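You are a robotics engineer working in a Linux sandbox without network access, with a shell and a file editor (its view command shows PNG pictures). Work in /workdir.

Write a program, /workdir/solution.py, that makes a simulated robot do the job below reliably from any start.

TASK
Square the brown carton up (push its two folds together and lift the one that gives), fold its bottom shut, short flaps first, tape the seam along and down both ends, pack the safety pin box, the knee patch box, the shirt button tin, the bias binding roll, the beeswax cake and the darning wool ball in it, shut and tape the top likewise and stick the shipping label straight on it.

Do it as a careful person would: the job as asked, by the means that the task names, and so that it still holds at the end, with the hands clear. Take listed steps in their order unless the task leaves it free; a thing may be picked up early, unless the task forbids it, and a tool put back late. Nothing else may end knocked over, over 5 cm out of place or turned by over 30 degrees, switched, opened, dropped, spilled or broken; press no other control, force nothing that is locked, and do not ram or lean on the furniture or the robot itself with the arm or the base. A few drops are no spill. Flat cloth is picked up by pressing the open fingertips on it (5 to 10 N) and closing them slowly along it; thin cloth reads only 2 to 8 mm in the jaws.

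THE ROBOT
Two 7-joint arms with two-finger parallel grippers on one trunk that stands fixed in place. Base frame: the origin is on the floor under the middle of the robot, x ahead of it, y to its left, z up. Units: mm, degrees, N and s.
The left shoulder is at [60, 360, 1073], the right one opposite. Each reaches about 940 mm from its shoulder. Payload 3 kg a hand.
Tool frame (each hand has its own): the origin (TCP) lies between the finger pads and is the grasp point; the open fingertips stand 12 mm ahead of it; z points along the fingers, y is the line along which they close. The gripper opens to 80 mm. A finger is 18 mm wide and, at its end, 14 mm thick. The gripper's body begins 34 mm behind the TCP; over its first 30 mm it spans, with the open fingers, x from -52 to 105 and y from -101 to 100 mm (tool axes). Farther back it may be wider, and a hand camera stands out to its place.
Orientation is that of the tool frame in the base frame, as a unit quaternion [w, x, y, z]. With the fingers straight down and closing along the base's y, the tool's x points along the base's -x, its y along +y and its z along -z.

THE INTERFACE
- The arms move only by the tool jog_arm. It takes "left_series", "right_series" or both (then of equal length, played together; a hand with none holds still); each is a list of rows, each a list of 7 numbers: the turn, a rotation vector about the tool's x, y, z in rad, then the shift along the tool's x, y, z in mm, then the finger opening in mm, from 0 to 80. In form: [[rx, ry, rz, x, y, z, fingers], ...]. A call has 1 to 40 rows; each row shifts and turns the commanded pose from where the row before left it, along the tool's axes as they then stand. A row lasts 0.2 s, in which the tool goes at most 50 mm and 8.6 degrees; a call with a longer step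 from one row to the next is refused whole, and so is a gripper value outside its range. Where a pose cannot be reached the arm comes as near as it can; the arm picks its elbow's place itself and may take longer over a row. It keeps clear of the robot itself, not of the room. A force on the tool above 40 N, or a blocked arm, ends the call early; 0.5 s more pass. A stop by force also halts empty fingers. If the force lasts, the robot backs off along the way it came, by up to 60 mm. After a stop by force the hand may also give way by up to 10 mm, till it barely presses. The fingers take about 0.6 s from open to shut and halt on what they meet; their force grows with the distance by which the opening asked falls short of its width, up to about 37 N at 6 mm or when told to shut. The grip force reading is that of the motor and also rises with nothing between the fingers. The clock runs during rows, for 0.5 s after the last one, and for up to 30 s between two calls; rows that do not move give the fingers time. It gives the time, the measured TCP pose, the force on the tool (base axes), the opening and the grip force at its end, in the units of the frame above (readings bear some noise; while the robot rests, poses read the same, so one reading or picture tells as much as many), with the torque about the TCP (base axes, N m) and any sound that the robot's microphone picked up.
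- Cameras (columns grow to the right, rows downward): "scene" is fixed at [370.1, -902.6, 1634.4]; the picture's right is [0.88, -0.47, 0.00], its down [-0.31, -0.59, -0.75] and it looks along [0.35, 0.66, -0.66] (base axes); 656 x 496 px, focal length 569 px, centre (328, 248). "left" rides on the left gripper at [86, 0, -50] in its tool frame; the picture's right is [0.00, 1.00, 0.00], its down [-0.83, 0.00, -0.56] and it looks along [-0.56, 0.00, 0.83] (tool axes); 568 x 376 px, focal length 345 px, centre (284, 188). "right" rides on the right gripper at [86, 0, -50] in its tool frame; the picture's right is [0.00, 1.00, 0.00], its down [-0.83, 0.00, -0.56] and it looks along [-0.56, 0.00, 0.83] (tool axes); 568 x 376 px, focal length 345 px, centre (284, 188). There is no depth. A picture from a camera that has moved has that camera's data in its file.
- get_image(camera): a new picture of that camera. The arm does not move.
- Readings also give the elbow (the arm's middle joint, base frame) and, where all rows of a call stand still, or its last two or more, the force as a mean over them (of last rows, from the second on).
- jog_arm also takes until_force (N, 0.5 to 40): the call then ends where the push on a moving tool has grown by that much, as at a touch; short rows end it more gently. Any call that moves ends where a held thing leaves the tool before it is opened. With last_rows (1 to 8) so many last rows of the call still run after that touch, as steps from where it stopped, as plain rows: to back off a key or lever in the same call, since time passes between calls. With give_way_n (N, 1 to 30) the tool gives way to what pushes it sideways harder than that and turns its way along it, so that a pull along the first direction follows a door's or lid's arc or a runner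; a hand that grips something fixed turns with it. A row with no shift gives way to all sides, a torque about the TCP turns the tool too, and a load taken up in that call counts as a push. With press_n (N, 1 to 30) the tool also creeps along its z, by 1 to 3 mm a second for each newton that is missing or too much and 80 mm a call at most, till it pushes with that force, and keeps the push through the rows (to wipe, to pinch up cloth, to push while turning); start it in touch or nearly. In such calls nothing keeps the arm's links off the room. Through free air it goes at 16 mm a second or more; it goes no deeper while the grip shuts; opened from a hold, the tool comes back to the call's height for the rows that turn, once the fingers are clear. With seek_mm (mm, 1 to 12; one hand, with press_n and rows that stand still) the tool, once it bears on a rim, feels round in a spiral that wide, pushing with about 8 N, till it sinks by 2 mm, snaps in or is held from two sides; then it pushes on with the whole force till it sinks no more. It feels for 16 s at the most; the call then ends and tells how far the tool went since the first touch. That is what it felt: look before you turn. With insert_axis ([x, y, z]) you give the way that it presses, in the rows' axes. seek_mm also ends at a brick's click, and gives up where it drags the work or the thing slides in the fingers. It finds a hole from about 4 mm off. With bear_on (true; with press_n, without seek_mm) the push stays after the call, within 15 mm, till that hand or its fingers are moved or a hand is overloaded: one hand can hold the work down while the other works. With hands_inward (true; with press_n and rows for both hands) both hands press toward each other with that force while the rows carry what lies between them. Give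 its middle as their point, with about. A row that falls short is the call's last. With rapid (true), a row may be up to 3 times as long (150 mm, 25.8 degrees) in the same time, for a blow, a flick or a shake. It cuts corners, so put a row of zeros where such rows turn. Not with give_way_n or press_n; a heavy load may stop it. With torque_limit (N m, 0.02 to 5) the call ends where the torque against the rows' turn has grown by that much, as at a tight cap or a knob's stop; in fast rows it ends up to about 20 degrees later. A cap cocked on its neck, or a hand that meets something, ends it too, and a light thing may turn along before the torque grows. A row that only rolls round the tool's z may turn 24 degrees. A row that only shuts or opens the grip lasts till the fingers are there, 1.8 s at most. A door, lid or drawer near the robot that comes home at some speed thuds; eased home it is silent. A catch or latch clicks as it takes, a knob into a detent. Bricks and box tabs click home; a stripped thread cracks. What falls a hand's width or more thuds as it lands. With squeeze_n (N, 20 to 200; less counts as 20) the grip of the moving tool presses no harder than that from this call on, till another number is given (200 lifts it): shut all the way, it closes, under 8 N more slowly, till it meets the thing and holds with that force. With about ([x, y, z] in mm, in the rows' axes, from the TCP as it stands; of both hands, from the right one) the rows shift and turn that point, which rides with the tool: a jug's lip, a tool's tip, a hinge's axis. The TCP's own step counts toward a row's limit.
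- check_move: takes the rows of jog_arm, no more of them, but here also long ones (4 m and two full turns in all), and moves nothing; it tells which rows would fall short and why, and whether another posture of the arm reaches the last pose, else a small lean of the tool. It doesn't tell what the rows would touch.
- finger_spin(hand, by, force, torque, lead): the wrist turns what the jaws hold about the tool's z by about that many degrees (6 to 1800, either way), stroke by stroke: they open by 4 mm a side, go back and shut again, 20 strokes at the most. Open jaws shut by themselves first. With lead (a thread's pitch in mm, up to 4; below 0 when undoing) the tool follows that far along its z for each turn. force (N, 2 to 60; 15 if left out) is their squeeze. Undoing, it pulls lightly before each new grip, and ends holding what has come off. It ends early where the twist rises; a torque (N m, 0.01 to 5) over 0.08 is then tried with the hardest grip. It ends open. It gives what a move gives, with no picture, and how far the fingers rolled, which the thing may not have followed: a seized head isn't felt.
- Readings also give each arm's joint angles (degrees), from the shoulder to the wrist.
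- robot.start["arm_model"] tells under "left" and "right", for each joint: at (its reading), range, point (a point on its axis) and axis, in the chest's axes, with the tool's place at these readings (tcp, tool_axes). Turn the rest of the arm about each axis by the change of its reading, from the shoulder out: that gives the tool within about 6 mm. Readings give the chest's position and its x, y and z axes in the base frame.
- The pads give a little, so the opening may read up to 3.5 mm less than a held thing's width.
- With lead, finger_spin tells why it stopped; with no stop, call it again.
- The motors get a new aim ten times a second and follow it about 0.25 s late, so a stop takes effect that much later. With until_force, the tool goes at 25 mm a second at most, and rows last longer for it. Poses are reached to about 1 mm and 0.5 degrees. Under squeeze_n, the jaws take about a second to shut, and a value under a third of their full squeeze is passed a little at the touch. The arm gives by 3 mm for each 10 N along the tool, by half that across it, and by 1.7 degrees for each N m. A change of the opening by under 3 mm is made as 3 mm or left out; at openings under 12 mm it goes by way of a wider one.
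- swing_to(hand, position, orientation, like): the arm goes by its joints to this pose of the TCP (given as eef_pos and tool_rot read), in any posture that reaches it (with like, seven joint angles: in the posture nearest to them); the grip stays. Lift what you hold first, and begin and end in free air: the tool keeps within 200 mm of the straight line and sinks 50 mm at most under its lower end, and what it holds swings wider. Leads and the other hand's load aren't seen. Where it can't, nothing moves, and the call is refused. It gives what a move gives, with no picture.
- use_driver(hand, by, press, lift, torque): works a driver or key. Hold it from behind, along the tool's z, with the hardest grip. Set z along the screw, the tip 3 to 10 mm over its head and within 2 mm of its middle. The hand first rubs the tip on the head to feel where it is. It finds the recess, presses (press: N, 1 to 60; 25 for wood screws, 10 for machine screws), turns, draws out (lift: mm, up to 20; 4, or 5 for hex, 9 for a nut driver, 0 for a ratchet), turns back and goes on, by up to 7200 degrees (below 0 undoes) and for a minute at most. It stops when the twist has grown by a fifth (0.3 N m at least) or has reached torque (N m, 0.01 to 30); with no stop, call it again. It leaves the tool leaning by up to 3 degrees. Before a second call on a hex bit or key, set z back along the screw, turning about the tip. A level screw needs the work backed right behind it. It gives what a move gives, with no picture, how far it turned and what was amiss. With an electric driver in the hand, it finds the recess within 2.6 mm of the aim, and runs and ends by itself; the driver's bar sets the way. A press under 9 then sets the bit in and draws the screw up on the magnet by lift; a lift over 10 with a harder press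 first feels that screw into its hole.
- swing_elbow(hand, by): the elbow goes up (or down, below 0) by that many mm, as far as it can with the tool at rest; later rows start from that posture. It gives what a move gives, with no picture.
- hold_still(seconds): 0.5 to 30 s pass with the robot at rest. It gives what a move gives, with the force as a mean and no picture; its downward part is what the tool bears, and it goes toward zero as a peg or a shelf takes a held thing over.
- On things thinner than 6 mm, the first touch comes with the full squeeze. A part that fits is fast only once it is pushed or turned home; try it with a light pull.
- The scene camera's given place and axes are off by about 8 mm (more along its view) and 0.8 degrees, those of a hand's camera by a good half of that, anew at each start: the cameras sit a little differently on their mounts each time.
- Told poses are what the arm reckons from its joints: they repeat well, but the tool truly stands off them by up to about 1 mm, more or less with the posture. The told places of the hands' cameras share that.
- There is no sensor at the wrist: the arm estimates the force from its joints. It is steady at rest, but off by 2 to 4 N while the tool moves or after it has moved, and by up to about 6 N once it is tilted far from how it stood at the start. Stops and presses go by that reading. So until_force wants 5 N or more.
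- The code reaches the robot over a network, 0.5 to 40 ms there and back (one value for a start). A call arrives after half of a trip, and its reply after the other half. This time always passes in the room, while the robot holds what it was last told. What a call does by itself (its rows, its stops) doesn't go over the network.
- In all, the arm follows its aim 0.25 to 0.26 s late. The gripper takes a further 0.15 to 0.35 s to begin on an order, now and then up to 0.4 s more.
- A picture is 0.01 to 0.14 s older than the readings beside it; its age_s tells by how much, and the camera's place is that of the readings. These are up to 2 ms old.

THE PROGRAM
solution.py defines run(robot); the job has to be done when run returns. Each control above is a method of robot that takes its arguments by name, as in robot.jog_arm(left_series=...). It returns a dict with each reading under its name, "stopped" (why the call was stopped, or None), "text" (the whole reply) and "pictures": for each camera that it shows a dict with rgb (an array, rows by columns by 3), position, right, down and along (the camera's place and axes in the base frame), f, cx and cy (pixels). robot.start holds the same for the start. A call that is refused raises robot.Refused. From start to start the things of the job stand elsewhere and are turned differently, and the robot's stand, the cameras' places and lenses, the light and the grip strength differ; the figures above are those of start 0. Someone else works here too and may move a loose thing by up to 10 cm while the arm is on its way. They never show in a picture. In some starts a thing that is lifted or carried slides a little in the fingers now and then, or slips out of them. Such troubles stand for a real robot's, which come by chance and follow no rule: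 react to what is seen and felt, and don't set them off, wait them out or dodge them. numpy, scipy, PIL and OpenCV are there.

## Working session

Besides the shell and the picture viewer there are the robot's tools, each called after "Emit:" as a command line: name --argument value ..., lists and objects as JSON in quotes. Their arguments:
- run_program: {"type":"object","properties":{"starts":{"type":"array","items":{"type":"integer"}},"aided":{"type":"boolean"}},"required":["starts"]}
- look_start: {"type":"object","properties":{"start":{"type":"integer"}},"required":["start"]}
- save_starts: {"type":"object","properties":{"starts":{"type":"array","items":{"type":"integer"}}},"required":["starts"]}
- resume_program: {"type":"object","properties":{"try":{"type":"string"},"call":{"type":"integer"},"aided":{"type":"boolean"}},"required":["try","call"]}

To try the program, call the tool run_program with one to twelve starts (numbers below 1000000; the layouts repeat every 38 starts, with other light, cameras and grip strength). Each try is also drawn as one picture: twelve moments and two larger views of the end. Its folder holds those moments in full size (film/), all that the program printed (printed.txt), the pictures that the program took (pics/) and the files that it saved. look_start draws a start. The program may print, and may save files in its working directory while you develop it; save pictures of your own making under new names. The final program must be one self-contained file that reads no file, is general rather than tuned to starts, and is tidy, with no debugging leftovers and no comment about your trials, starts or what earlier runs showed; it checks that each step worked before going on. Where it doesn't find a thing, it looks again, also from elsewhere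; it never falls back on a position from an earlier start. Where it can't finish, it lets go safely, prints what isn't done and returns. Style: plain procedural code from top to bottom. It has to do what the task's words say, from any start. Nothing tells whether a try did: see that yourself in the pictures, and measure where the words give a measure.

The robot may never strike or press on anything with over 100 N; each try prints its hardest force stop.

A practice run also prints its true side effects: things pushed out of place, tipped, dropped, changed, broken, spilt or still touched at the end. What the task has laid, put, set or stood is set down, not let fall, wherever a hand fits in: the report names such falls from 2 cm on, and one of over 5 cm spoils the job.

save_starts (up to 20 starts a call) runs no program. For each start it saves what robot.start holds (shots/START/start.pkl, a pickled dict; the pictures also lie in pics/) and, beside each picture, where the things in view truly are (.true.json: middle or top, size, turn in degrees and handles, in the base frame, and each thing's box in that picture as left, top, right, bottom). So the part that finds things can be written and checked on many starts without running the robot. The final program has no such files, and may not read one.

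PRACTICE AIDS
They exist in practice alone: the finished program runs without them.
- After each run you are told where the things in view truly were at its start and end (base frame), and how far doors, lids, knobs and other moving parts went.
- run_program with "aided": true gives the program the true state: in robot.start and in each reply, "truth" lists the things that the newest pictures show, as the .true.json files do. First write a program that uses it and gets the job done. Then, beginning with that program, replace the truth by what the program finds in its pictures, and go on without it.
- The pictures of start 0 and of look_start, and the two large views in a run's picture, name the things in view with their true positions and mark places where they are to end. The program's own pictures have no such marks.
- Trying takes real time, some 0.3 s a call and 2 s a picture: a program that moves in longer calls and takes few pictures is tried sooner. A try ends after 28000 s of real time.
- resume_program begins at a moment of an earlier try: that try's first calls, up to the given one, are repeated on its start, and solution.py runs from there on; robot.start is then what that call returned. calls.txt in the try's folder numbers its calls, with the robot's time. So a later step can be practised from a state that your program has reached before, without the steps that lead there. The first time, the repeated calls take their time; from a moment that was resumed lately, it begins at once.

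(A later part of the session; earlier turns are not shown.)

```bash
cd /workdir; cat src/c_find.py; sed -n 1,330p src/d_job.py
```

```text
# ---------------------------------------------------------------- finding things

def look_down(hand, x, y):
    face(hand, vec(np.clip(x, 520, 780), y, BENCH), 480, lean(X, 34, 1))
    return photo(hand)


def search(name, hand, near, within):
    """Looks for a thing from several places above the bench."""
    for dx, dy in ((0, 0), (-120, 0), (120, 0), (0, 150), (0, -150)):
        place = find_in(name, [look_down(hand, near[0] + dx, near[1] + dy)], near, within)
        if place is not None:
            return place
    raise Trouble(f"the {name} was not found")


def has_moved(name, hand):
    """Finds a thing again, from where the hand is or else from above. Returns whether the hand has to aim anew."""
    before, over, angles = state[name], aim(hand), joints(hand)
    place, in_place = find_in(name, [photo(hand)], before, 125), True
    if place is None:
        place = search(name, hand, before, 200)
        in_place = swing_like(hand, over, angles)
    state[name] = vec(*place[:2], before[2] + wrap(place[2] - before[2], THINGS[name][2]))
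    return not in_place or np.abs(state[name] - before).max() > 15


def still_there(name, hand):
    """Whether an item, of which the hand's camera may see only a part, is where it was last found."""
    colour, parts, _ = THINGS[name]
    views = [photo(hand)]
    place, _ = fit_shape(lambda x: placed(parts, x), colour, state[name], (10, 10, 2), views)
    core = block(range(-15, 16, 3), range(-15, 16, 3), (10, 15, 20))
    return shows(views, colour, *placed([core], state[name])) > 0.2 and np.linalg.norm(place[:2] - state[name][:2]) < 12


def bench_edge(views):
    """How far ahead the bench begins."""
    chart = top_view(views, "bench", 0)
    share = (chart > 0).sum(axis=1) / np.maximum((chart != 0).sum(axis=1), 60)
    return MAP_X[np.convolve(share, np.repeat((1, -1), 10), "same")[MAP_X < 660].argmax()]


def slots_first(flat, views):
    """The flat carton's place, turned so that the slots in its upper layer lie left of its middle."""
    def darkness(y):
        lines = [placed([block((*range(-110, -54, 5), *range(55, 111, 5)), [y + off], [11])], flat)[0] for off in range(-8, 9)]
        return max(sum(read(view["masks"]["dark"], project(view, line)).sum() for view in views) for line in lines)

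    return vec(*flat[:2], wrap(flat[2] + (0 if darkness(35) > darkness(-35) else 180)))


def find_flat(near):
    """Looks for the flat carton from above."""
    for dy in (0, -120, 120):
        views = [look_down("right", near[0] + dx, near[1] + dy) for dx in (90, -70)]
        flat = find_in("flat carton", views, near, 250)
        if flat is not None:
            flat, *_, share = fit_carton(slots_first(flat, views), "flat", views)
            if share > 0.8:
                return flat
    raise Trouble("the flat carton was not found")


def calibrate(guess):
    """Looks at the flat carton from six sides to learn how each camera sits on its hand. Returns its place, or None."""
    views = []
    for hand in HANDS:
        state["mount"][hand] = np.zeros(6)
        for R in (lean(X, 34, 1), lean(-Y * SIDE[hand], 10), lean(X, 0)):
            face(hand, spot(guess, 0, 0, BENCH), 420, R)
            views.append(photo(hand))
        park(hand)
    flat, *_, share = fit_carton(slots_first(fit_carton(guess, "flat", views)[0], views), "flat", views, calibrate=True)
    return flat if share > 0.78 else None


def survey():
    """Finds everything on the bench. Returns the flat carton's place."""
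    views = []
    for hand, ys in (("left", [290]), ("right", [-420, -70])):
        views += [look_down(hand, x, y) for y in ys for x in (760, 560)]
        park(hand)
    state["edge"] = bench_edge(views)

    def locate(name, hand, near, within):
        state[name] = find_in(name, views, near, within)
        if state[name] is None:
            state[name] = search(name, hand, near, within)
            park(hand)
        return state[name]

    for guess in likely_places("flat carton", views, (640, -60), 280):
        flat = calibrate(guess)
        if flat is not None:
            break
    need(flat is not None, "the flat carton was not found")
    locate("tape gun", "right", (660, -370), 300)
    locate("label", "right", (600, -530), 300)
    tray = locate("tray", "left", (700, 280), 350)
    for name in ITEMS:
        locate(name, "left", tray, 170)
    return flat


def fit_carton(place, form, views, calibrate=False):
    """The carton's place, its walls' angle, its flaps' angles, and the share of its outline that fits the pictures."""
    shear, give = {"flat": (2, 0.5), "lying": (32, 12), "sleeve": (32, 12)}.get(form, (90, 2))
    flaps, flap_give = {"open": (state["flaps"], 15), "bottom up": (88, 4), "shut": (88, 4)}.get(form, (0, 3))
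    x, share = fit_shape(lambda x: placed(carton_parts(form, x[3], x[4:]), x), "brown", np.r_[place, shear, np.zeros(4) + flaps],
                         (12, 12, 6, give, *[flap_give] * 4), views, calibrate)
    return x[:3], x[3], x[4:], share


def find_carton(form, views):
    """Finds the carton near its last place and keeps what was seen. Returns whether it has this form."""
    fit = fit_carton(state["box"], form, views)
    if fit[3] < 0.8:
        others = [fit_carton(state["box"] + (dx, dy, 0), form, views) for dx in range(-90, 91, 45) for dy in range(-90, 91, 45)]
        fit = fit_carton(max(others, key=lambda other: other[3])[0], form, views)
    if fit[3] > 0.6:
        state["box"], state["shear"] = fit[:2]
        state["flaps"] = fit[2] if form == "open" else state["flaps"]
    return fit[3] > 0.6


def views_of_carton(hands, height, back=0):
    """Pictures of the carton from two sides: from both hands, or from the right one while the left one holds it."""
    middle = spot(state["box"], 0, 0, BENCH + height)
    lookouts = [("right", 95), ("right", 50)] if len(hands) == 1 else [("left", -50), ("right", 50)]
    views = []
    for hand, yaw in sorted(lookouts, key=lambda lookout: SIDE[lookout[0]] * aim(lookout[0])[0][1]):
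        face(hand, middle - Y * 60 * (state["shear"] < 60), 430 + back, lean(heading(yaw), 10))
        views += [photo(hand)] if len(hands) == 1 else []
    return views or [photo(hand) for hand in hands]


def look_at_carton(form, hands=HANDS):
    """Checks that the carton has this form, if need be with a second look from farther off. Returns its place."""
    height = 100 if form in ("sleeve", "bottom up") else 50
    need(any(find_carton(form, views_of_carton(hands, height, back)) for back in (0, 70)), f"the carton was not found {form}")
    return state["box"]


# ---------------------------------------------------------------- squaring the carton up

def clearance(points, place, low, high):
    """How far the nearest of the points lies outside a rectangle given in a place's axes."""
    local = (points - place[:2]) @ np.array(sides(place))[:, :2].T
    return np.maximum(low - local, local - high).max(axis=1).min()


def outline(parts, place):
    """Points all round the footprints of a thing's parts."""
    hulls = [cv2.convexHull(part[:, :2].astype(np.float32))[:, 0] for part in placed(parts, place)]
    return np.vstack([np.linspace(hull, np.roll(hull, 1, axis=0), 120 // len(hull)).reshape(-1, 2) for hull in hulls])


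def obstacles():
    """The outlines of the tape gun and of the tray."""
    return outline([GUN_ROLL, GUN_ROLLER, GUN_HANDLE], state["tape gun"]), outline(THINGS["tray"][1], state["tray"])


def stretch(hand, point, easy):
    """By how much a point lies farther from a shoulder than is easy, seen from above."""
    return max(0, np.linalg.norm(point[:2] - SHOULDER[hand][:2]) - easy)


def working_place():
    """Where the carton stands between the tray and the tape gun while it is worked on."""
    gun, tray = obstacles()
    best_y = max(gun[:, 1].max() + 255, -10)
    places = [vec(x, y, np.interp(y, (-110, 50), (-4, 10))) for x in max(state["edge"] + 82, 600) + np.arange(0, 50, 10)
              for y in best_y - np.arange(0, 200, 5)]
    free = [place for place in places
            if clearance(tray, place, vec(-80, -115), vec(80, 115)) > 16 - stretch("left", place, 730) / 4]
    need(free, "there is no room to work on the carton")
    return max(free, key=lambda place: place[1] - place[0])


def flap_room(points, box):
    """How far the points stay from the upright carton's splayed flaps, seen from above."""
    return min(clearance(points, box, -half, half) for half in (vec(155, 112), vec(78, 172)))


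def packing_place(work):
    """Where the carton stands, turned across the left arm and well away from the items, while it is packed."""
    gun, tray = obstacles()
    items = np.array([state[name][:2] for name in ITEMS])

    def merit(place):
        room = min(clearance(things, place, -half, half) for things, half in ((gun, vec(145, 115)), (tray, vec(105, 115))))
        awkward = place[0] / 4 - place[1] / 10 + 3 * stretch("left", place, 725)
        return 10 * min(room, 12) + min(flap_room(items, place), 115) - awkward

    xs, ys = max(state["edge"] + 50, 600) + np.arange(0, 70, 10), work[1] - np.arange(0, 200, 5)
    return max((vec(x, y, 55) for x in xs for y in ys), key=merit)


def roomy_way(flat):
    """The places through which to slide the flat carton so that a hand fits in beside each fold; none if it lies well."""
    gun, tray = obstacles()
    things, nearest = np.vstack([gun, tray]), max(state["edge"] + 100, 560)

    def free(place):
        return clearance(things, place, vec(-121, -185), vec(121, 185))

    def merit(place):
        room = min(free(place), clearance(gun, place, vec(-105, -223), vec(105, 0)),
                   clearance(tray, place, vec(-36, 0), vec(36, 218)))
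        far = sum(stretch(hand, spot(place, 0, 185 * SIDE[hand], 0), 740) for hand in HANDS)
        near = max(0, nearest - place[0], 295 - stretch("right", spot(place, -330, 0, 0), 0))
        awkward = far + near / 3 + max(0, place[2] - 10, -place[2] - 15) / 1.5
        return min(room, 14) + 2 * min(room, 4) - awkward - np.abs(place - flat) @ (0.03, 0.03, 0.1)

    goals = [vec(x, y, yaw) for x in np.arange(nearest, 760, 15) for y in range(-260, 120, 5) for yaw in range(-30, 31, 5)]
    least, enough = min(free(flat) - 1, 10), merit(flat) + 5
    for goal in itertools.takewhile(lambda place: merit(place) > enough, sorted(goals, key=merit, reverse=True)):
        for pivot in (goal[:2], flat[:2], (goal[:2] + flat[:2]) / 2):
            way = [flat, vec(*pivot, flat[2]), vec(*pivot, goal[2]), goal]
            lagging = [way[2], vec(*goal[:2], (flat[2] + goal[2]) / 2)]        # the carton turns less than the hand
            if all(free(place) > least for leg in (*zip(way, way[1:]), lagging) for place in np.linspace(*leg, 10)):
                return way
    return []


def drag(hand, way):
    """Presses the fingertips on top of a thing and moves it along a way of poses that just touch it."""
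    def off(waypoint, mm):
        return shifted(waypoint, -waypoint[1][:, 2] * mm)

    swing(hand, off(way[0], 170), way)
    move(**{hand: [off(way[0], 30)]})
    if move(**{hand: [off(way[0], 6)]}, mm=5, until_force=8):
        move(**{hand: [off(way[0], -4)]}, mm=5)
        move(**{hand: [off(waypoint, -4) for waypoint in way[1:]]}, mm=12, deg=5)
    move(**{hand: [off(aim(hand), 19), off(aim(hand), 174)]}, mm=25)


def roomier(place, room):
    """The nearest place within 40 mm at which the fingers have room round a thing, else the roomiest one."""
    places = [place + heading(yaw) * mm for mm in range(10, 41, 5) for yaw in range(0, 360, 15)]
    return max(places, key=lambda other: min(room(other), 6) - np.linalg.norm(other - place) / 10)


def make_room(flat):
    for _ in range(5):
        way = roomy_way(flat)
        if way:
            middle = (way[0][2] + way[-1][2]) / 2
            drag("right", [put(TIP, spot(place, 0, 0, BENCH + 7), lean(heading(place[2] - middle), 0), 80) for place in way])
            flat = find_flat(way[-1])
        if not way or np.abs(flat - way[-1]).max() < 5:
            break
    return flat


def at_fixed_fold(flat, inward, height, degrees=8):
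    return put(TIP_EDGE, spot(flat, 0, 185 - inward, BENCH + height), lean(-sides(flat)[1], degrees), 40)


def at_giving_fold(flat, inward, height):
    return put(TIP_EDGE, spot(flat, 0, inward - 185, BENCH + height), lean(sides(flat)[1], -6), 40)


def push_folds(flat):
    """Pushes the folds together, lifts the one that gives until the walls stand square, and eases off."""
    def opened(angle, squeeze=0):
        slide = np.interp(angle, (30, 75), (0, 120))
        return (at_fixed_fold(flat, slide, np.interp(angle, (30, 45), (2.8, 9)), np.interp(angle, (45, 80), (8, 28))),
                at_giving_fold(flat, 148 - 150 * cos(angle) - slide + squeeze, 150 * sin(angle) - 7))

    move([at_fixed_fold(flat, -12, 40)], [at_giving_fold(flat, -12, 40)])
    move([at_fixed_fold(flat, -10, 2.8)], [at_giving_fold(flat, -10, 1)], mm=12)
    move([at_fixed_fold(flat, 2.5, 2.8)], [at_giving_fold(flat, 2.5, 1), at_giving_fold(flat, 2.5, 10.5)], mm=3)
    for inward in np.arange(11, 26, 1.5):
        move([at_fixed_fold(flat, inward, 2.8)], [at_giving_fold(flat, inward, 10.5)], mm=2)
        if (force("left") - force("right")) @ sides(flat)[1] / 2 > 27:
            break
    move(*zip(opened(10, 8), opened(15, 4), opened(20, 1)), mm=4)
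    move(*zip(*[opened(angle) for angle in (*range(25, 90, 5), *range(90, 39, -5))]), mm=10)
    move([opened(40)[0]], [opened(40, -25)[1]], mm=4)
    move([at_fixed_fold(flat, -15, 50), at_fixed_fold(flat, -15, 200)],
         [at_giving_fold(flat, -30, 130), at_giving_fold(flat, -30, 220)])


def square_up():
    """Opens the flat carton into a lying sleeve."""
    for _ in range(4):
        flat = make_room(state["box"])
        swing("right", at_giving_fold(flat, -15, 170))
        swing("left", at_fixed_fold(flat, -15, 170))
        state["box"], *_, share = fit_carton(flat, "flat", [photo(hand) for hand in HANDS])
        if share > 0.7 and np.abs(state["box"] - flat).max() < 8:
            push_folds(state["box"])
            if find_carton("lying", [photo(hand) for hand in HANDS]) and state["shear"] > 24:
                return
        park("left")
        state["box"] = find_flat(flat)
    raise Trouble("the carton did not open")


def flap_grip(place, tilt):
    """The right hand's orientation for a long flap that points at the robot, dipped by tilt."""
    across, along = sides(place)
    return axes(across * cos(tilt) - Z * sin(tilt), -along)


def pinch(hand, what):
    fingers(hand, 0, squeeze_n=200)
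    need(1.5 < gap(hand) < 7, f"the fingers did not get {what}", Miss)


def stand_on_end():
    """Takes the lying sleeve by its upper bottom flap and stands it at the working place, bottom up."""
    if state["again"]:
        look_at_carton("lying")
    flat, shear, box = state["box"], state["shear"], state["work"]
    across = sides(flat)[0]
    flap = spot(flat, -109, 75 - 75 * cos(shear), BENCH + 5 + 150 * sin(shear))
    end = spot(box, 154 * sin(shear) - 66, -75 * cos(shear), BENCH + 231)
    park("left")
    way = [(flap - across * 45 + Z * 20, flap_grip(flat, 32), 60), (flap + Z * 3, flap_grip(flat, 32)),
           (flap + Z * 60 + across * 10, flap_grip(flat, 45)), (flap + Z * 150 + across * 50, flap_grip(flat, 70)),
           (end + Z * 70, flap_grip(box, 95)), (end + Z * 20, flap_grip(box, 95))]
    swing("right", (flap - across * 50 + Z * 150, flap_grip(flat, 50)), way, -50 * state["again"])
    move(right=way[:1])
    move(right=way[1:2], mm=10)
    pinch("right", "the bottom flap")
    move(right=way[2:], mm=15, deg=4)
    move(right=[(end, flap_grip(box, 95))], mm=5)
    fingers("right", 30)
    move(right=[(end + Z * 100, flap_grip(box, 90))])
    state["box"] = box


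def on_near_flap(box, z, height=0.0):
    """The left hand's pose for pinching the long flap on the robot's side."""
    return spot(box, -77, 15, z + 64 + height), lean(-sides(box)[1], state["slant"] * 1.4)


def take_near_flap(box, hinge):
    swing("left", on_near_flap(box, hinge, 100))
    move(left=[(*on_near_flap(box, hinge, 40), 44 if hinge == BOTTOM_HINGE else 64)])
    move(left=[on_near_flap(box, hinge)], mm=12)
    pinch("left", "the long flap")


def push_square(box, shear):
    """Swings the standing sleeve's right wall round to a right angle while the left hand holds the near wall."""
    across, along = sides(box)

    def at_wall(angle, off, height=55, degrees=0):
        wall = across * sin(angle) - along * cos(angle)
        outside = np.cross(wall, Z)
        return put(TIP, spot(box, -75, -110, BOTTOM_HINGE + height) + wall * 75 + outside * off, lean(-outside, degrees), 60)

    swing("right", at_wall(shear, 45, 150))
    move(right=[at_wall(shear, 45), at_wall(shear, 25)])
    move(right=[at_wall(angle, 12) for angle in np.linspace(shear + 4, 90, 10)] + [at_wall(90, 10, 52, 30)], mm=8)


# ---------------------------------------------------------------- folding flaps

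def on_flap(hinge, inward, angle, radius, R, opening, finger=TIP, card=3.5):
    """Fingertips against the outside of a flap that leans inward by an angle."""
    outside = Z * sin(angle) - inward * cos(angle)
    touch = hinge + (inward * sin(angle) + Z * cos(angle)) * radius + outside * (card + 9 * abs(R[:, 0] @ outside))
    return put(finger, touch, R, opening)


def behind_flap(hinge, inward, angle, radius, opening):
    """Leaning fingers outside a flap; one that is bent far out rests its edge on them."""
    if angle >= -35:
        return on_flap(hinge, inward, angle, radius, lean(inward, 35), opening)
    edge = hinge + (inward * sin(angle) + Z * cos(angle)) * 75 + (Z * sin(angle) - inward * cos(angle)) * 3.5
    return put((-9, 0, radius - 63), edge, lean(inward, 35), opening)


def astride_flap(hinge, inward, angle, radius, R):
    """Open fingers on both sides of a flap, the outer one pushing it inward with its pad."""
    finger = TIP - R.T @ inward * 40
    if angle >= 0:
        return on_flap(hinge, inward, angle, radius, R, 80, finger)
    return put(finger - vec(0, 0, 15), hinge + inward * (75 * sin(angle) - 3.5) + Z * 75 * cos(angle), R, 80)


def bear_down(hand, newtons):
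    """Lowers a hand until it presses with that force."""
    for _ in range(14):
        missing = newtons - force(hand)[2]
        if missing < 1.5:
            return
        move(**{hand: [shifted(aim(hand), -Z * min(missing / 3.5, 4))]})
    raise Trouble("the hand found nothing to hold down")


def pressing_seam(box, z, opening):
    """The left hand with a fingertip on each long flap."""
    return put(TIP, spot(box, 0, 70, z), lean(-sides(box)[1], 20), opening)


def hold_seam(box, top):
    """Presses the long flaps down with the left hand until they lie flat."""
    def bulge():
        return pose("left")[0][2] - pressing_seam(box, top + 4, 36)[0][2]

    move(left=[pressing_seam(box, top + 14, 40), pressing_seam(box, top, 36)], mm=4)
    for newtons in (14, 18, 22):
        bear_down("left", newtons)
        if bulge() < 3:
            break
    need(bulge() < 8, "the long flaps do not lie flat")


def fold_shut(box, hinge, splay):
    """Folds the short flaps and then the long ones. The left hand begins on the near flap and ends holding the seam down."""
    across, along = sides(box)
    pushed = box - across * (12 if hinge == BOTTOM_HINGE else 7)        # folding the far flap draws the carton nearer

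    def at(a, b, h):
        return spot(box, b, a, hinge + h)

    def on_right_flap(a, h):
        return put(TIP, at(a, 0, h), lean(along, 47), 60)

    def on_near_end(angle, back=0):
        fold = turn(along, angle)
        return at(0, -75.25, 4) + fold @ (Z * 56 - along * (97 + back) - across * 1.75), fold @ lean(along, 70)

    def on_far_flap(angle, a=0):
        return astride_flap(at(a, 75.25, 4), -across, angle, 60, lean(-along, 24 + state["slant"]))

    move(right=[behind_flap(at(-110, 0, 0), along, angle, 55, 60) for angle in range(-splay, 6, 5)]
         + [on_right_flap(-95, 48), on_right_flap(-91, 30), on_right_flap(-88, 9)], mm=6)
    fingers("left", 30)
    R = turn(across, -state["slant"]) @ lean(-across, 5 - state["slant"] / 2)
    way = [astride_flap(at(110, 42, 0), -along, angle, 60 + max(0, angle) / 10, R)
           for angle in (-splay - 10, *range(-splay, 91, 5))]
    move(left=[at_height(aim("left"), hinge + 115), at_height(way[0], hinge + 115), way[0]])
    move(left=way[1:], mm=6)

    move(right=[on_right_flap(-100, 20), on_right_flap(-150, 40)], mm=10)
    move(right=[(*on_near_end(-8, 45), 50), on_near_end(-8)], mm=15)
    pinch("right", "the near long flap")
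    move(right=[on_near_end(angle) for angle in range(-5, 61, 5)], mm=8, deg=5)
    move(left=[(at(50, 30, 105), turn(across, -15) @ aim("left")[1])], mm=15)
    move(left=[at_height(on_far_flap(-20), hinge + 108), on_far_flap(-20)])
    move(left=[*map(on_far_flap, range(-10, 61, 10)), on_far_flap(60, 70), pressing_seam(pushed, hinge + 41, 52)], mm=7)
    fingers("right", 14)
    move(right=[on_near_end(60, 50), (at(-300, -50, 170), lean(along, 20), 80)], mm=20)
    hold_seam(pushed, hinge + 4)


def splay_flaps(box, outward, reach, hinge, degrees):
    """Bends a pair of opposite flaps far outward, so that they stay out of the way."""
    def inside(hand, angle):
        out = outward * SIDE[hand]
        R = lean(-out, np.interp(angle, (60, 120), (20, 0)))
        return on_flap(spot(box, 0, 0, hinge) + out * reach, out, angle, 58, R, 40, card=0)

    for hand in ("right", "left"):
        swing(hand, at_height(inside(hand, -10), 1130), [inside(hand, -10), inside(hand, degrees)], -15)
    move(*[[at_height(inside(hand, -10), 1075), inside(hand, -10)] for hand in HANDS], mm=18)
    angles = [*range(0, degrees, 10), *range(degrees, degrees // 2 - 11, -10)]
    move(*[[inside(hand, angle) for angle in angles] for hand in HANDS], mm=8, deg=4)
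    move(*[[at_height(aim(hand), 1110)] for hand in HANDS])


def raise_long_flaps(box):
    """Bends the splayed long flaps back until they stand nearly upright."""
    def outside(hand, angle, off=0):
```

```bash
cd /workdir; sed -n 330,885p src/d_job.py | head -c 29000
```

```text
    def outside(hand, angle, off=0):
        out = sides(box)[0] * SIDE[hand]
        return shifted(behind_flap(spot(box, 0, 0, TOP_HINGE + 4) + out * 75.25, -out, angle, 60, 40), out * off)

    for hand in ("right", "left"):
        swing(hand, at_height(outside(hand, -80, 20), 1060))
    move(*[[outside(hand, -80, 20)] for hand in HANDS], mm=20)
    move(*[[outside(hand, angle) for angle in (*range(-80, 20, 10), *range(20, -31, -10))] for hand in HANDS], mm=9)
    move(*[[at_height(aim(hand), 1110)] for hand in HANDS])


# ---------------------------------------------------------------- turning the carton

def drag_round(box, goal, lift):
    """Turns the upright carton on the bench by its near long flap, which the left hand then still holds."""
    park("right")
    take_near_flap(box, TOP_HINGE)
    try:
        move(left=[on_near_flap(place, TOP_HINGE, lift) for place in np.linspace(box, goal, 9)] + [on_near_flap(goal, TOP_HINGE)],
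             mm=10, deg=4)
    finally:
        p, R = aim("left")
        yaw = yaw_of(R[:, 0]) - 90
        state["box"] = vec(*spot((*p[:2], yaw), 77, -15, 0)[:2], wrap(yaw))


def tip_over(box, goal):
    """Clamps the taped carton between both hands and lays it on its side, the open end toward the robot."""
    def on_end(hand, place, roll, off, b, z):
        out = sides(place)[1] * SIDE[hand]
        return put(TIP, spot(place, b, 0, z) + out * (113.5 + off), turn(sides(place)[1], roll) @ axes(-out, -Z), 30)

    def both(*stages, **options):
        move(*[[on_end(hand, *stage) for stage in stages] for hand in HANDS], **options)

    for hand in ("right", "left"):
        ahead = [on_end(hand, box, 125, 0, -48, 1016), on_end(hand, goal, 215, 0, 69, 1007)]
        swing(hand, on_end(hand, box, 125, 40, -48, 1150), ahead, -10)
    both((box, 125, 40, -48, 1100), (box, 125, 20, -48, 1016))
    both((box, 125, -7, -48, 1016), mm=3)
    both((box, 125, -7, -48, 1066), mm=10)
    both(*[(box + (goal - box) * k, 125 + 90 * k, -7, 117 * k - 48, 1066) for k in np.linspace(0, 1, 10)[1:]], deg=5)
    both((goal, 215, -7, 69, 1007), mm=8)
    both((goal, 215, 20, 69, 1007), mm=5)
    both((goal, 215, 40, 69, 1150))
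    state["box"] = vec(*spot(goal, 54, 0, 0)[:2], goal[2])


def set_upright(side, box):
    """Takes the carton that lies on its side by the upper long flap and stands it at the working place."""
    across = sides(side)[0]
    flap, end = spot(side, -100, 0, BENCH + 155.5), spot(box, 77, 0, BENCH + 149)
    park("left")
    way = [(flap - across * 60, flap_grip(side, 0), 50), (flap, flap_grip(side, 0)),
           (flap + Z * 40 + across * 20, flap_grip(side, 10)), (flap + Z * 70 + across * 70, flap_grip(side, 45)),
           (end + Z * 32, flap_grip(box, 93))]
    swing("right", (flap - across * 70 + Z * 110, flap_grip(side, 35)), way)
    move(right=way[:1])
    move(right=way[1:2], mm=12)
    pinch("right", "the top flap")
    move(right=way[2:], mm=15, deg=4)
    move(right=[(end, flap_grip(box, 90))], mm=5)
    fingers("right", 30)
    move(right=[(end + Z * 45, flap_grip(box, 90)), (end + Z * 100 - across * 60, flap_grip(box, 90))])
    state["box"] = box


# ---------------------------------------------------------------- taping

GUN_UPRIGHT = (vec(680, -420, 1180), axes(heading(-45), Z))       # the gun is turned through this pose, well over the bench


def on_handle(gun, height=0.0):
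    return spot(gun, -45, -18, BENCH + 43.5 + height), lean(heading(gun[2]), 0)


def handle_room(gun):
    """How far the fingers stay from the label's feeder when they take the gun."""
    return clearance(outline([FEEDER], state["label"]), gun, vec(-60, -68), vec(-30, 32))


def take_gun():
    """Looks where the gun lies, draws it clear of the feeder if need be, and lifts it by its handle."""
    for _ in range(8):
        swing("right", on_handle(state["tape gun"], 190), [on_handle(state["tape gun"])])
        if has_moved("tape gun", "right"):
            continue
        gun = state["tape gun"]
        if handle_room(gun) < 0:
            state["tape gun"] = roomier(gun, handle_room)
            R = lean(sides(gun)[1], 0)
            drag("right", [put(TIP, spot(place, 36.6, 9.1, BENCH + 54), R, 70) for place in (gun, state["tape gun"])])
            continue
        move(right=[(*on_handle(gun, 70), 40), on_handle(gun, 50)])
        if move(right=[on_handle(gun)], mm=5, until_force=8):
            fingers("right", 0, squeeze_n=200)
            if 18 < gap("right") < 26:
                home = state.setdefault("gun's home", gun)
                return move(right=[on_handle(gun, 30), *[on_handle(place, 130) for place in np.linspace(gun, home, 3)]])
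            fingers("right", 50)
        move(right=[on_handle(gun, 190)])
    raise Trouble("the fingers did not get the tape gun")


def put_gun_back():
    home, lying = state["gun's home"], aim("right")[1][2, 2] < -0.9
    move(right=([] if lying else [GUN_UPRIGHT]) + [on_handle(home, 130), on_handle(home, 40)], mm=48, deg=8)
    move(right=[on_handle(home, 12), on_handle(home, 5), on_handle(home)], mm=20)
    fingers("right", 50)
    state["tape gun"] = state.pop("gun's home")
    move(right=[on_handle(home, 250)])


def crossing(box, top):
    """The left hand's way over the right arm, down to where it holds the carton against the roller's push."""
    return [(vec(705, 450, top + 205), lean(X, 21)), (spot(box, 10, 250, top + 222), lean(X, 3)),
            (spot(box, 10, 50, top + 170), lean(X, 8)),
            *[put(TIP_EDGE, spot(box, 0, 15, top + h), lean(sides(box)[0], 0), 20) for h in (70, 20, 1)]]


def run_tape(box, top):
    """Runs the tape up the right wall, along the seam and down the left wall. The left hand begins on the seam.

    The seam counts as taped where the tape was heard to unroll on all three stretches, and to snap only at the end."""
    across, along = sides(box)
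    offset = -10 * along

    def roller(a, h, pitch):
        return put(ROLLER, spot(box, 0, a, top + h) + offset, axes(across, along * cos(pitch) + Z * sin(pitch)))

    def press(stage, inward, newtons, stiffness):
        """Shifts the rest of the way until the roller presses that hard at this stage."""
        for _ in range(14):
            move(right=[roller(*stage)], mm=4)
            missing = newtons + (force("right") - unloaded) @ inward
            if abs(missing) < 1 + stiffness / 4:
                return
            offset[:] += inward * np.clip(missing / stiffness, -4, 4)
        raise Trouble("the tape gun's roller did not find the carton")

    move(right=[GUN_UPRIGHT, *[roller(a, -41, 81) for a in (-165, -145, -132)]], mm=48, deg=8)
    unloaded, _ = force("right"), heard()
    press((-121, -41, 81), along, 5, 1.3)
    move(right=[roller(a, h, 81) for a, h in ((-117, -41), (-117, -4), (-124, 6), (-121, 20), (-100, 20))], mm=5)
    if "rip" not in heard():
        return move(right=[roller(-140, 25, 81)])
    press((-100, 11.5, 81), -Z, 9, 4)
    move(right=[roller(-80, 11.5, 80)], mm=5)

    over = crossing(box, top)
    move(left=[shifted(aim("left"), Z * 20), shifted(aim("left"), Z * 50), (over[0][0], aim("left")[1])], mm=48)
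    swing("left", over[0], over[1:], -45, lambda angles: angles[1] > 0)
    move(right=[roller(-60, 11, 70), roller(0, 9.5, 55), roller(100, 8, 35)], mm=10)
    move(right=[roller(106, 7, 0)], deg=5)
    on_seam = heard()

    move(left=over[1:-1], mm=45)
    move(left=over[-1:], mm=5)
    bear_down("left", 15)
    offset += along * offset[2]
    move(right=[roller(120, 7, 0), roller(133, 3, 0), roller(133, -9, 1)], mm=4)
    heard()
    for stage in ((124, -9, 2), (123, -25, 11), (122, -41, 20)):
        press(stage, -along, 7, 2.2)
    move(right=[roller(134, -41, 20)], mm=4)
    at_end = heard()
    if "rip" in at_end and "rip" in on_seam and "snap" not in on_seam:
        state["taped"] = top
    move(left=over[-2::-1], mm=45)
    move(right=[roller(134, -41, 47), roller(164, -19, 47)], mm=15, deg=5)
    for h in (45, 75, 105):
        move(right=[roller(166, h, 47)], mm=15)
        if "snap" in heard():
            break
    else:
        need("snap" in at_end or state["taped"] != top, "the tape was not cut")
    move(right=[roller(0, 45, 55), roller(-170, 45, 70)], mm=48)


def tip_gun_over(standing):
    """Pushes a gun that stands on its edge over, so that it lies with its hub up."""
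    def beside(y, height):
        return put(TIP, spot(standing, -10, y, BENCH + height), lean(heading(standing[2]), 0), 0)

    swing("right", beside(65, 230))
    move(right=[beside(65, 85)], mm=25)
    move(right=[beside(-35, 90)], mm=8)
    move(right=[(*beside(-20, 230)[:2], 50)])


def find_dropped_gun(near):
    """Looks for the gun round the place where it fell, and leaves it lying ready to be taken. Returns its place, or None."""
    for y in np.minimum(near[1] - vec(80, 80, 230, -70), -280):
        views = [look_down("right", x, y) for x in (760, 560)]
        gun = find_in("tape gun", views, near, 320)
        if gun is not None:
            return vec(*gun[:2], wrap(gun[2] - 55) + 55)
        standing = find_in("standing tape gun", views, near, 320)
        if standing is not None:
            tip_gun_over(standing)
    return None


def clear_of_seam(box, top):
    """Takes the empty right hand away, and first the left one where it reaches over the right arm."""
    right, left = aim("right")[0], aim("left")[0]
    if left[1] < 300 and not (left[2] < top + 25 and left[1] > right[1]):
        move(left=crossing(box, top)[-2::-1], mm=45)
    move(right=[(*at_height(aim("right"), max(right[2], top + 150)), 50)])
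    park("right")


def back_on_seam(box, top):
    """Holds the seam shut with the left hand while it is not yet taped."""
    if state["taped"] != top:
        if aim("left")[0][2] > top + 25:
            swing("left", pressing_seam(box, top + 150, 36))
            move(left=[pressing_seam(box, top + 30, 40)], mm=20)
        hold_seam(box, top)


def tape_seam(form, top):
    """Tapes the seam, and does it again with a fresh grip where the tape did not take or the gun slipped out."""
    for _ in range(6):
        box = look_at_carton(form, ["right"])
        try:
            take_gun()
            if state["taped"] != top:
                run_tape(box, top)
            put_gun_back()
            if state["taped"] == top:
                return
            print("Once more: the tape did not take all the way.")
            back_on_seam(box, top)
        except Slip:
            print("Once more: the tape gun slipped out of the fingers.")
            near = aim("right")[0]
            clear_of_seam(box, top)
            back_on_seam(box, top)
            state["tape gun"] = find_dropped_gun(near)
            if state["tape gun"] is None:
                need(state["taped"] == TOP, "the tape gun was not found where it fell")
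                state.pop("gun's home")
                return print("The tape gun could not be put back.")
        except Miss as miss:
            raise Trouble(f"{miss} with the tape gun") from None
    raise Trouble("the tape does not take")


# ---------------------------------------------------------------- packing

def neighbours(name):
    """Points round the other items in the tray."""
    return np.vstack([outline(THINGS[other][1], state[other]) for other in state["unpacked"] if other != name] + [[0, 0]])


def finger_room(others, place, offset, width):
    """How far the other items stay from the open fingers round an item."""
    span = vec(14, width / 2 + 26)
    return clearance(others, place + (0, 0, offset), -span, span)


def item_grip(name):
    """The direction, in the item's axes, and the lean with which the left hand takes an item, and its width that way."""
    place, others, grips = state[name], neighbours(name), []
    for offset, width in ITEMS[name]["grips"]:
        crowding = max(0, 3 - finger_room(others, place, offset, width))
        for degrees in (23, 26, 29, 32, 35):
            wrist = spot(place, 0, 0, TRAY_FLOOR + 20) - lean(heading(place[2] + offset), degrees)[:, 2] * WRIST
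            excess = max(0, np.linalg.norm(wrist - SHOULDER["left"]) - REACH)
            twist = wrap(place[2] + offset - yaw_of(wrist - SHOULDER["left"]))
            awkward = abs(twist) / 9 + 2 * max(0, 30 - abs(twist + 32))
            tcp, R, _ = on_item(name, (offset, degrees, width), 0)
            hitting = max(0, 12 - flap_room((tcp + HAND_BODY @ R.T)[:, :2], state["box"]))
            grips.append((excess + degrees + width / 2 + awkward + 6 * (crowding + hitting), offset, degrees, width))
    for _, *grip in sorted(grips):
        if all(postures("left", on_item(name, grip, height), 0) for height in (0, 190)):
            return grip
    raise Trouble(f"the {name} is out of reach")


def held_at(name):
    return min(ITEMS[name]["height"] - 1, 23)


def on_item(name, grip, height):
    offset, degrees, width = grip
    toward = heading(state[name][2] + offset)
    point = spot(state[name], 0, 0, TRAY_FLOOR + held_at(name) + height) - toward * max(0, height - 50) * 0.5
    waypoint = point, lean(toward, degrees, 1), min(width + 20, 80)
    return within_reach("left", waypoint) if height > 50 else waypoint


def draw_clear(name, grip):
    """Draws an item away from a neighbour that is in the fingers' way. Returns whether there was one."""
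    (offset, degrees, width), start, others = grip, state[name], neighbours(name)

    def room(place):
        body = outline(THINGS[name][1], place)
        apart = np.linalg.norm(body[::4, None] - others, axis=2).min()
        inside = -max(clearance(point[None], state["tray"], vec(-146, -96), vec(146, 96)) for point in body[::10])
        return min(finger_room(others, place, offset, width), apart) + 3 * min(inside, 0)

    if finger_room(others, start, offset, width) > -3:
        return False
    state[name], R = roomier(start, room), lean(heading(start[2] + offset), degrees, 1)
    drag("left", [put(TIP_EDGE, spot(place, 0, 0, TRAY_FLOOR + ITEMS[name]["height"]), R, 14) for place in (start, state[name])])
    return True


def take_item(name):
    """Goes down over an item, looks whether it is still there, and grips it. Returns the grip."""
    for tries in range(8):
        grip = item_grip(name)
        swing("left", on_item(name, grip, 190), [on_item(name, grip, 0)])
        if has_moved(name, "left") or draw_clear(name, grip):
            continue
        move(left=[on_item(name, grip, 50), on_item(name, grip, 30)])
        move(left=[on_item(name, grip, 0)], mm=5, until_force=8)
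        if aim("left")[0][2] < on_item(name, grip, 6)[0][2] and (tries > 3 or still_there(name, "left")):
            fingers("left", 0, squeeze_n=20)
            if 0.55 < gap("left") / grip[2] < 1.2:
                return grip
            fingers("left", on_item(name, grip, 0)[2])
        move(left=[shifted(aim("left"), Z * 50), at_height(shifted(aim("left"), -X * 60), 1090)])
    raise Trouble(f"the fingers did not get the {name}")


def set_in_carton(name, grip):
    """Carries an item over and sets it down on one of two stacks, one on each side of the carton's middle line."""
    box, side = state["box"], ITEMS[name]["stack"]
    across, along = sides(box)
    rest = state["level"][side] + held_at(name)

    def in_carton(z):
        return spot(box, 35 * side, 0, z) + along * max(0, z - 1065), lean(across * side, grip[1], 1)

    move(left=[on_item(name, grip, 50)[:2], on_item(name, grip, 200)[:2]], mm=35)
    swing("left", in_carton(1120), [in_carton(1065), in_carton(900)])
    move(left=[in_carton(1065), in_carton(rest + 16)], mm=30)
    move(left=[in_carton(rest - 1)], mm=5, until_force=6)
    need(gap("left") > grip[2] / 2, f"the {name} was lost on the way", Miss)
    fingers("left", min(grip[2] + 10, 80))
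    move(left=[in_carton(1065), in_carton(1120)], mm=25)


def fell_in(name):
    """Looks for an item that slipped out. Returns whether it lies in the carton."""
    near = aim("left")[0]
    back_off("left")
    state[name] = search(name, "left", near, 300)
    return clearance(state[name][None, :2], state["box"], vec(-70, -105), vec(70, 105)) < 0


def pack_items():
    if state["again"]:
        look_at_carton("open")
    park("right")
    while state["unpacked"]:
        name = state["unpacked"][0]
        try:
            set_in_carton(name, take_item(name))
        except Miss:
            if not fell_in(name):
                raise
        state["level"][ITEMS[name]["stack"]] += ITEMS[name]["height"]
        state["unpacked"].remove(name)


# ---------------------------------------------------------------- labelling

def label_grip(toward, tilt):
    """The pads dip by tilt along the label, and the fingers come in at a slant from its right."""
    return axes(toward * cos(tilt) - Z * sin(tilt), np.cross(Z, toward)) @ turn(Y, 35)


def take_label():
    """Pinches the label's overhanging end and peels it off the feeder."""
    face("right", spot(state["label"], 0, 0, LABEL_LEVEL), 260, lean(heading(state["label"][2]), 20, 1))
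    has_moved("label", "right")
    label = state["label"]

    def at_end(inward, height, tilt=38):
        return spot(label, inward - 57, 0, LABEL_LEVEL + height), label_grip(heading(label[2]), tilt)

    swing("right", at_end(-30, 130, 50), [at_end(-25, 10), at_end(-4, 52, 30)])
    move(right=[(*at_end(-25, 10), 28)], mm=20)
    move(right=[at_end(-5, 5), at_end(11, 5), at_end(12, 20.5)], mm=6)
    fingers("right", 0, squeeze_n=200)
    move(right=[at_end(12, 26), at_end(-4, 52, 30)], mm=6)
    need(0.2 < gap("right") < 3, "the fingers did not get the label", Miss)
    move(right=[at_end(0, 200, 45)], mm=30)


def holding_label(place, x, height, tilt):
    return spot(place, x, 0, TOP + height), label_grip(heading(place[2]), tilt)


def lay_label(goal):
    """Lays the held label on the top, anew until the left hand's camera sees it straight. Returns where the hand aimed."""
    aimed, laying = goal.copy(), ((-12, 85, 35), (-25, 58, 45), (-37, 33, 58))
    swing("right", holding_label(goal, -60, 160, 35), [holding_label(goal, *stage) for stage in laying])
    move(right=[holding_label(goal, -20, 120, 35)], mm=20)
    swing("left", on_label(goal, 125, 160))
    for _ in range(4):
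        move(right=[holding_label(aimed, *stage) for stage in laying], mm=6)
        seen, share = fit_shape(lambda x: placed(HELD_LABEL, x), "pale", goal, (10, 10, 8), [photo("left")])
        need(share > 0.4, "the label does not lie on the carton")
        if np.all(np.abs(seen - goal) < (8, 8, 2.5)):
            return aimed
        move(right=[holding_label(aimed, *stage) for stage in laying[::-1]], mm=6)
        aimed += goal - seen
    raise Trouble("the label does not lie straight")


def on_label(place, x, height, degrees=32):
    """The left hand with the lower edge of its fingertips over a point of the label."""
    return put(TIP + X * 9, spot(place, x, 0, TOP + height), lean(-heading(place[2]), degrees), 30)


def stick_label(box):
    """Lays the label along the top, holds its far end with the left hand, lets go and presses it on."""
    goal = box + (0, 0, 90)
    aimed = lay_label(goal)
    move(left=[on_label(goal, 70, 55), on_label(goal, 45, 8)])
    move(left=[on_label(goal, 45, -8)], mm=3)
    fingers("right", 16)
    move(right=[holding_label(aimed, -72, 33, 58)], mm=4)
    move(right=[holding_label(goal, -130, 60, 58), shifted(holding_label(goal, -250, 170, 58), -sides(box)[0] * 80)], mm=20)
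    dabs = [on_label(goal, x, height, 12) for x in (45, 22, 0, -22, -45) for height in (8, -8, 8)]
    move(left=[on_label(goal, 45, 8), *dabs], mm=5)
    move(left=[on_label(goal, 0, 60, 12), on_label(goal, 100, 200, 12)])


# ---------------------------------------------------------------- the job

def find_things():
    state["box"] = survey()
    state["work"] = working_place()
    state["slant"] = min(stretch("left", state["work"], 730) / 3, 10)     # the left hand leans to reach over a far carton


def fold_bottom():
    box = look_at_carton("sleeve")
    park("right")
    take_near_flap(box, BOTTOM_HINGE)
    push_square(box, state["shear"])
    fold_shut(box, BOTTOM_HINGE, 5)
    state["shear"] = 90


def tape_bottom():
    tape_seam("bottom up", BOTTOM)


def lay_on_side():
    tip_over(look_at_carton("bottom up"), state["work"])


def stand_upright():
    set_upright(look_at_carton("on its side"), vec(max(state["edge"] + 55, 600), *state["work"][1:]))


def splay_short_flaps():
    box = look_at_carton("open")
    splay_flaps(box, sides(box)[1], 110, TOP_HINGE, 100)
    state["flaps"][1::2] = -45


def turn_for_packing():
    drag_round(look_at_carton("open"), packing_place(state["work"]), 8)
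    fingers("left", 30)
    move(left=[at_height(aim("left"), 1130)])


def splay_long_flaps():
    box = look_at_carton("open")
    splay_flaps(box, sides(box)[0], 75.25, TOP_HINGE + 4, 150)
    state["flaps"][::2] = -70
    look_at_carton("open")
    need(state["flaps"][::2].max() < -55, "the long flaps did not stay open", Miss)


def raise_flaps():
    raise_long_flaps(look_at_carton("open"))
    state["flaps"][::2] = -10


def fold_top():
    drag_round(look_at_carton("open"), state["work"], 1)
    box = look_at_carton("open", ["right"])
    start = shifted(behind_flap(spot(box, 0, -110, TOP_HINGE), sides(box)[1], -60, 55, 60), -sides(box)[1] * 20)
    swing("right", at_height(start, 1130))
    move(right=[start])
    fold_shut(box, TOP_HINGE, 55)


def tape_top():
    tape_seam("shut", TOP)


def label_top():
    box = look_at_carton("shut")
    park("left")
    fingers("right", 0, squeeze_n=200)
    if not (state["again"] and 0.2 < gap("right") < 3):          # a label that was not stuck on may still cling to the finger
        take_label()
    stick_label(box)
    face = block(range(-30, 31, 5), range(-48, 49, 6), [TOP - BENCH])
    need(shows(views_of_carton(HANDS, 50), "pale", *placed([face], box)) > 0.6, "the label is not on the carton", Miss)
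    for hand in HANDS:
        park(hand)


STEPS = [("finding the things", find_things), ("squaring the carton up", square_up), ("standing it on end", stand_on_end),
         ("folding the bottom", fold_bottom), ("taping the bottom", tape_bottom), ("laying it on its side", lay_on_side),
         ("standing it upright", stand_upright), ("opening the short flaps", splay_short_flaps),
         ("turning it for packing", turn_for_packing), ("opening the long flaps", splay_long_flaps), ("packing", pack_items),
         ("raising the long flaps", raise_flaps), ("folding the top", fold_top), ("taping the top", tape_top),
         ("labelling", label_top)]


def do(step):
    """Does a step, and begins it again where the fingers missed or lost their thing."""
    for tries in range(5):
        state["again"] = tries > 0
        try:
            return step()
        except Miss as miss:
            print(f"Once more: {miss}.")
            for hand in HANDS:
                back_off(hand)
    raise Trouble("the fingers keep missing")


def let_go():
    """Sets down what the hands hold and takes them away."""
    for hand in HANDS:
        with contextlib.suppress(Trouble, state["robot"].Refused):
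            if hand == "right" and "gun's home" in state and 18 < gap(hand) < 26:
                move(right=[shifted(aim(hand), Z * 30), at_height(aim(hand), 1250)], mm=20)
                put_gun_back()
        with contextlib.suppress(Trouble, state["robot"].Refused):
            back_off(hand)
            park(hand)


def run(robot):
    begin(robot)
    for done, (_, step) in enumerate(STEPS):
        try:
            do(step)
        except (Trouble, robot.Refused) as trouble:
            print(f"Stopped: {trouble}. Not done: " + ", ".join(what for what, _ in STEPS[done:]) + ".")
            return let_go()
    print("The carton is packed, taped and labelled.")
```

```bash
cd /workdir; cat dev/g6t.py; cat mk.sh ex.sh b.sh; cat src/dev_log.py src/dev_run.py; ls dev
```

```text
import vt, time, sys
from vt import *
CASES = [('111_start172', 4, (135,137)), ('111_start172', 4, (147,149)), ('111_start172', 4, (135,137,147,149)), ('111_start154', 13, (365,367)), ('111_start154', 13, (373,375)), ('111_start154', 13, (381,383)),
         ('107_start61', 4, (135,137)), ('107_start61', 4, (151,153))]
ims = []
for run, step, ns in CASES:
    setstate(run if run != '107_start61' else '093_start61', step); views = [getv(run, n)[0] for n in ns]
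    carton = placed([block((-95, 95), (-128, 128), (0, (168 if step == 4 else 95) + 5))], state["box"])[0]
    t = time.time(); sc, p, R = vt.fit_gun(views, carton, vec(650, -350), 350)
    o = p + R @ (vec(0, 0, 29) - vt.GUN_MIDDLE)
    print(run, ns, f"{sc:.0f} {time.time() - t:.1f}s origin", o.round(), 'yaw', round(yaw_of(R[:, 0])), 'up', R[2].round(2))
    for v in views[-2:]:
        pic = vt.gun_picture(gun_evidence(v, carton), p, R); im = v['rgb'].copy(); big = cv2.resize(pic, im.shape[1::-1], interpolation=cv2.INTER_NEAREST)
        im[cv2.morphologyEx(big, cv2.MORPH_GRADIENT, np.ones((2, 2))) > 0] = (255, 0, 255)
        c = project(v, p[None])[0].astype(int); im = cv2.copyMakeBorder(im, 200, 200, 200, 200, 0)[c[1] + 200 - 100:c[1] + 200 + 100, c[0] + 200 - 151:c[0] + 200 + 151]; ims.append(im)
sheet(ims, 4, 0.7)
#!/bin/bash
# usage: mk.sh [LAST] [RUNDIR STEP]
cd /workdir
python3 - "$@" <<'P'
import sys, base64, pickle
a = sys.argv[1:]; last = int(a[0]) if a else 99; res = None
if len(a) > 1:
    raw = open(f"runs/{a[1]}/step{a[2]}.pkl", "rb").read(); res = base64.b64encode(raw).decode(); print("resume", a[1], "call", pickle.loads(raw)[2])
open("src/dev_cfg.py", "w").write(f"\nLAST = {last}\nRESUME = {res!r}\n")
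P
./b.sh a_core.py b_vision.py c_find.py d_job.py dev_log.py dev_cfg.py dev_run.py
#!/bin/bash
# usage: ex.sh FILE RUNDIR STEP CALL   (FILE in dev/, defines experiment())
cd /workdir; ./mk.sh 99 $2 $3 >/dev/null
cat dev/$1 >> solution.py
cat >> solution.py <<P

STEPS = [("x", lambda: None)] * $3 + [("experiment", lambda: (DEV.update(n=$4), state.update(aim={h: pose(h) for h in HANDS}), experiment()))]
P
python3 -m py_compile solution.py
#!/bin/bash
cd /workdir/src; cat "$@" > /workdir/solution.py; python3 -m py_compile /workdir/solution.py && echo built

# ======== dev only
import pickle, os
def log(*a):
    with open("log.txt", "a") as f: print(*a, file=f)
DEV = {"n": 0, "views": [], "truth": {}, "marks": {}}
def _truth(r):
    t = r.get("truth") or []
    if isinstance(t, dict): t = t.get("things", t)
    return {x["name"]: x for x in t}
def _carton(T):
    c = T.get("brown carton"); s = f" C{[round(v) for v in c['centre']]}/{c['yaw']:.0f}/{c['tilt']} " if c else " "
    for n, t in sorted(T.items()):
        if "now" in t and "carton" in n and 3 < abs(t["now"]) and abs(t["now"] - 90) > 3: s += "".join(w[0] for w in n.split()[2:]).upper().replace("F", "F") + ("k" if "back" in n else "") + f"={t['now']:.0f} "
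    s = "" if s == DEV.get("said") else DEV.update(said=s) or s
    return s + "".join(DEV.pop("moved", []))
class Spy:
    def __init__(self, robot): self.r = robot; self.start = robot.start; self.Refused = robot.Refused; DEV["truth"].update(_truth(robot.start))
    def __getattr__(self, name):
        def call(**kw):
            import sys
            f = sys._getframe(1); who = []
            while f:
                if f.f_code.co_name not in ("move", "swing", "swing_straight", "swing_like", "<genexpr>", "fingers", "photo", "<lambda>", "<listcomp>"): who.append(f"{f.f_code.co_name}:{f.f_lineno}")
                f = f.f_back
            try: r = getattr(self.r, name)(**kw)
            except self.Refused as err:
                log(f"[{DEV['n']}] {who[0]} {name} REFUSED {str(err)[:300]}"); raise
            DEV["n"] += 1; T = _truth(r)
            for n_, t_ in T.items():
                o_ = DEV["truth"].get(n_)
                if o_ and not any(w in n_ for w in ("carton", "repair", "pattern", "spool", "button ") if n_ != "shirt button tin") and "centre" in t_ and np.linalg.norm(np.subtract(o_["centre"], t_["centre"])) > 2.5 and not (t_["centre"][2] > 975 and o_["centre"][2] > 935):
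                    DEV.setdefault("moved", []).append(f" <{n_.split()[-2]} {[round(v) for v in t_['centre']]}/{t_.get('yaw', 0):.0f}/{t_.get('tilt')}>")
            DEV["truth"].update(T); DEV["last"] = T
            if name == "get_image":
                pic = dict(r["pictures"][kw["camera"]]); pic["png"] = cv2.imencode(".png", np.asarray(pic.pop("rgb"))[..., ::-1])[1].tobytes()
                rd = {k: v for k, v in r.items() if k not in ("pictures", "truth")}
                os.makedirs("views", exist_ok=True)
                pickle.dump(dict(pic=pic, hand=kw["camera"], truth=T, known=dict(DEV["truth"]), reading=rd, who=who[:4], n=DEV["n"]), open(f"views/{DEV['n']:03d}.pkl", "wb"))
                log(f"[{DEV['n']}] {who[0]} photo {kw['camera']}" + _carton(T)); return r
            if name == "check_move": return r
            s = f"[{DEV['n']}] {who[0]} {name[:3]} t={r['time_s']:.0f}"
            for h in HANDS:
                p = r[h + "_eef_pos"]; F = r[h + "_ft_force"]
                if h + "_series" in kw or kw.get("hand") == h or np.linalg.norm(F) > 5.5:
                    s += f" |{h[0]} {p[0]:.0f},{p[1]:.0f},{p[2]:.1f} F={F[0]:.1f},{F[1]:.1f},{F[2]:.1f} g={r[h + '_finger_gap']}"
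            for h in HANDS:
                q = np.array(r[h + "_joint angles"]); lo, hi = state["model"][h]["range"].T; sl = np.minimum(q - lo, hi - q)
                if sl.min() < 9 and h + "_series" in kw: s += f" TIGHT {h[0]} j{sl.argmin() + 1}={q[sl.argmin()]:.0f}"
            if name == "swing_to": s += " q=" + ",".join(f"{v:.0f}" for v in r[kw["hand"] + "_joint angles"])
            for l in r["text"].split("\n"):
                k = l.split(":")[0]
                if not (k.startswith(("left_", "right_", "chest", "time_s", "stops so far")) or "joints allow" in k): s += " <" + l[:200].split("; the commanded pose")[0] + ">"
            log(s + (_carton(T) if T else "")); return r
        return call
def run(robot):
    import base64, time
    robot = Spy(robot); first = 0
    if RESUME:
        first, saved, DEV["n"], DEV["truth"] = pickle.loads(base64.b64decode(RESUME))
        state.update(saved, robot=robot, reading=robot.start); state["aim"] = saved["aim"]; state.setdefault("slant", 0)
    else: begin(robot)
    try:
        for i, (what, step) in enumerate(STEPS):
            if i < first or i > LAST: continue
            pickle.dump((i, {k: v for k, v in state.items() if k not in ("robot", "reading")}, DEV["n"], DEV["truth"]), open(f"step{i}.pkl", "wb"))
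            log(f"==== {i} {what} call {DEV['n']} cpu {time.process_time():.0f}", np.round(state.get("box", 0), 1)); do(step)
        print("ALL DONE")
    except (Trouble, robot.Refused) as t:
        import traceback; log("TROUBLE", t, [f"{f.name}:{f.lineno}" for f in traceback.extract_tb(t.__traceback__)][1:-1]); print("TROUBLE in", what, t)
        for c in ("scene", "left", "right"): robot.get_image(camera=c)
    pickle.dump(DEV["truth"], open("truth.pkl", "wb"))
_fit_carton = fit_carton
def fit_carton(place, form, views, calibrate=False):
    import sys
    out = _fit_carton(place, form, views, calibrate)
    if "dx" not in sys._getframe(1).f_locals: log("   fit", form, np.round(place, 1), "->", np.round(out[0], 1), f"shear {out[1]:.1f} share {out[3]:.2f}", np.round(out[2]))
    return out
_find_in = find_in
def find_in(name, views, near, within):
    out = _find_in(name, views, near, within); t = DEV["truth"].get({"tray": "order tray", "tape gun": "teal tape gun", "label": "shipping label"}.get(name, name))
    log("   find", name, None if out is None else np.round(out, 1), "true", t and (t["centre"], t["yaw"])); return out
_back_off = back_off
def back_off(hand):
    log("   BACK OFF", hand); return _back_off(hand)
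__pycache__
caps.py
colours.py
cross.py
cross10.py
cross11.py
cross12.py
cross2.py
cross3.py
cross4.py
cross5.py
cross6.py
cross7.py
cross8.py
cross9.py
dry.py
e1.py
e10.py
e11.py
e113.py
e12.py
e13.py
e14.py
e15.py
e16.py
e17.py
e176.py
e18.py
e19.py
e2.py
e20.py
e21.py
e22.py
e23.py
e24.py
e25.py
e26.py
e27.py
e28.py
e29.py
e3.py
e30.py
e31.py
e32.py
e33.py
e34.py
e35.py
e36.py
e37.py
e38.py
e39.py
e4.py
e40.py
e41.py
e42.py
e43.py
e44.py
e45.py
e46.py
e47.py
e48.py
e49.py
e5.py
e50.py
e51.py
e52.py
e53.py
e54.py
e55.py
e56.py
e57.py
e58.py
e59.py
e6.py
e7.py
e8.py
e9.py
e_open.py
ed.py
edges.pkl
elb.py
excess.py
f1.py
fit0.py
g6.py
g6t.py
gapcalc.py
guns.py
kin.py
lanes.py
layouts.py
lib0.py
lib1.py
mkedges.py
mont.py
packs.py
plan2.py
plan_view.py
post.py
reach.py
st.py
st2.py
st3.py
sw1.py
taping.py
teal.py
th.py
tops.py
track.py
tv.py
views.py
vis.py
vt.py
walls.py
ways.py
x1.py
```

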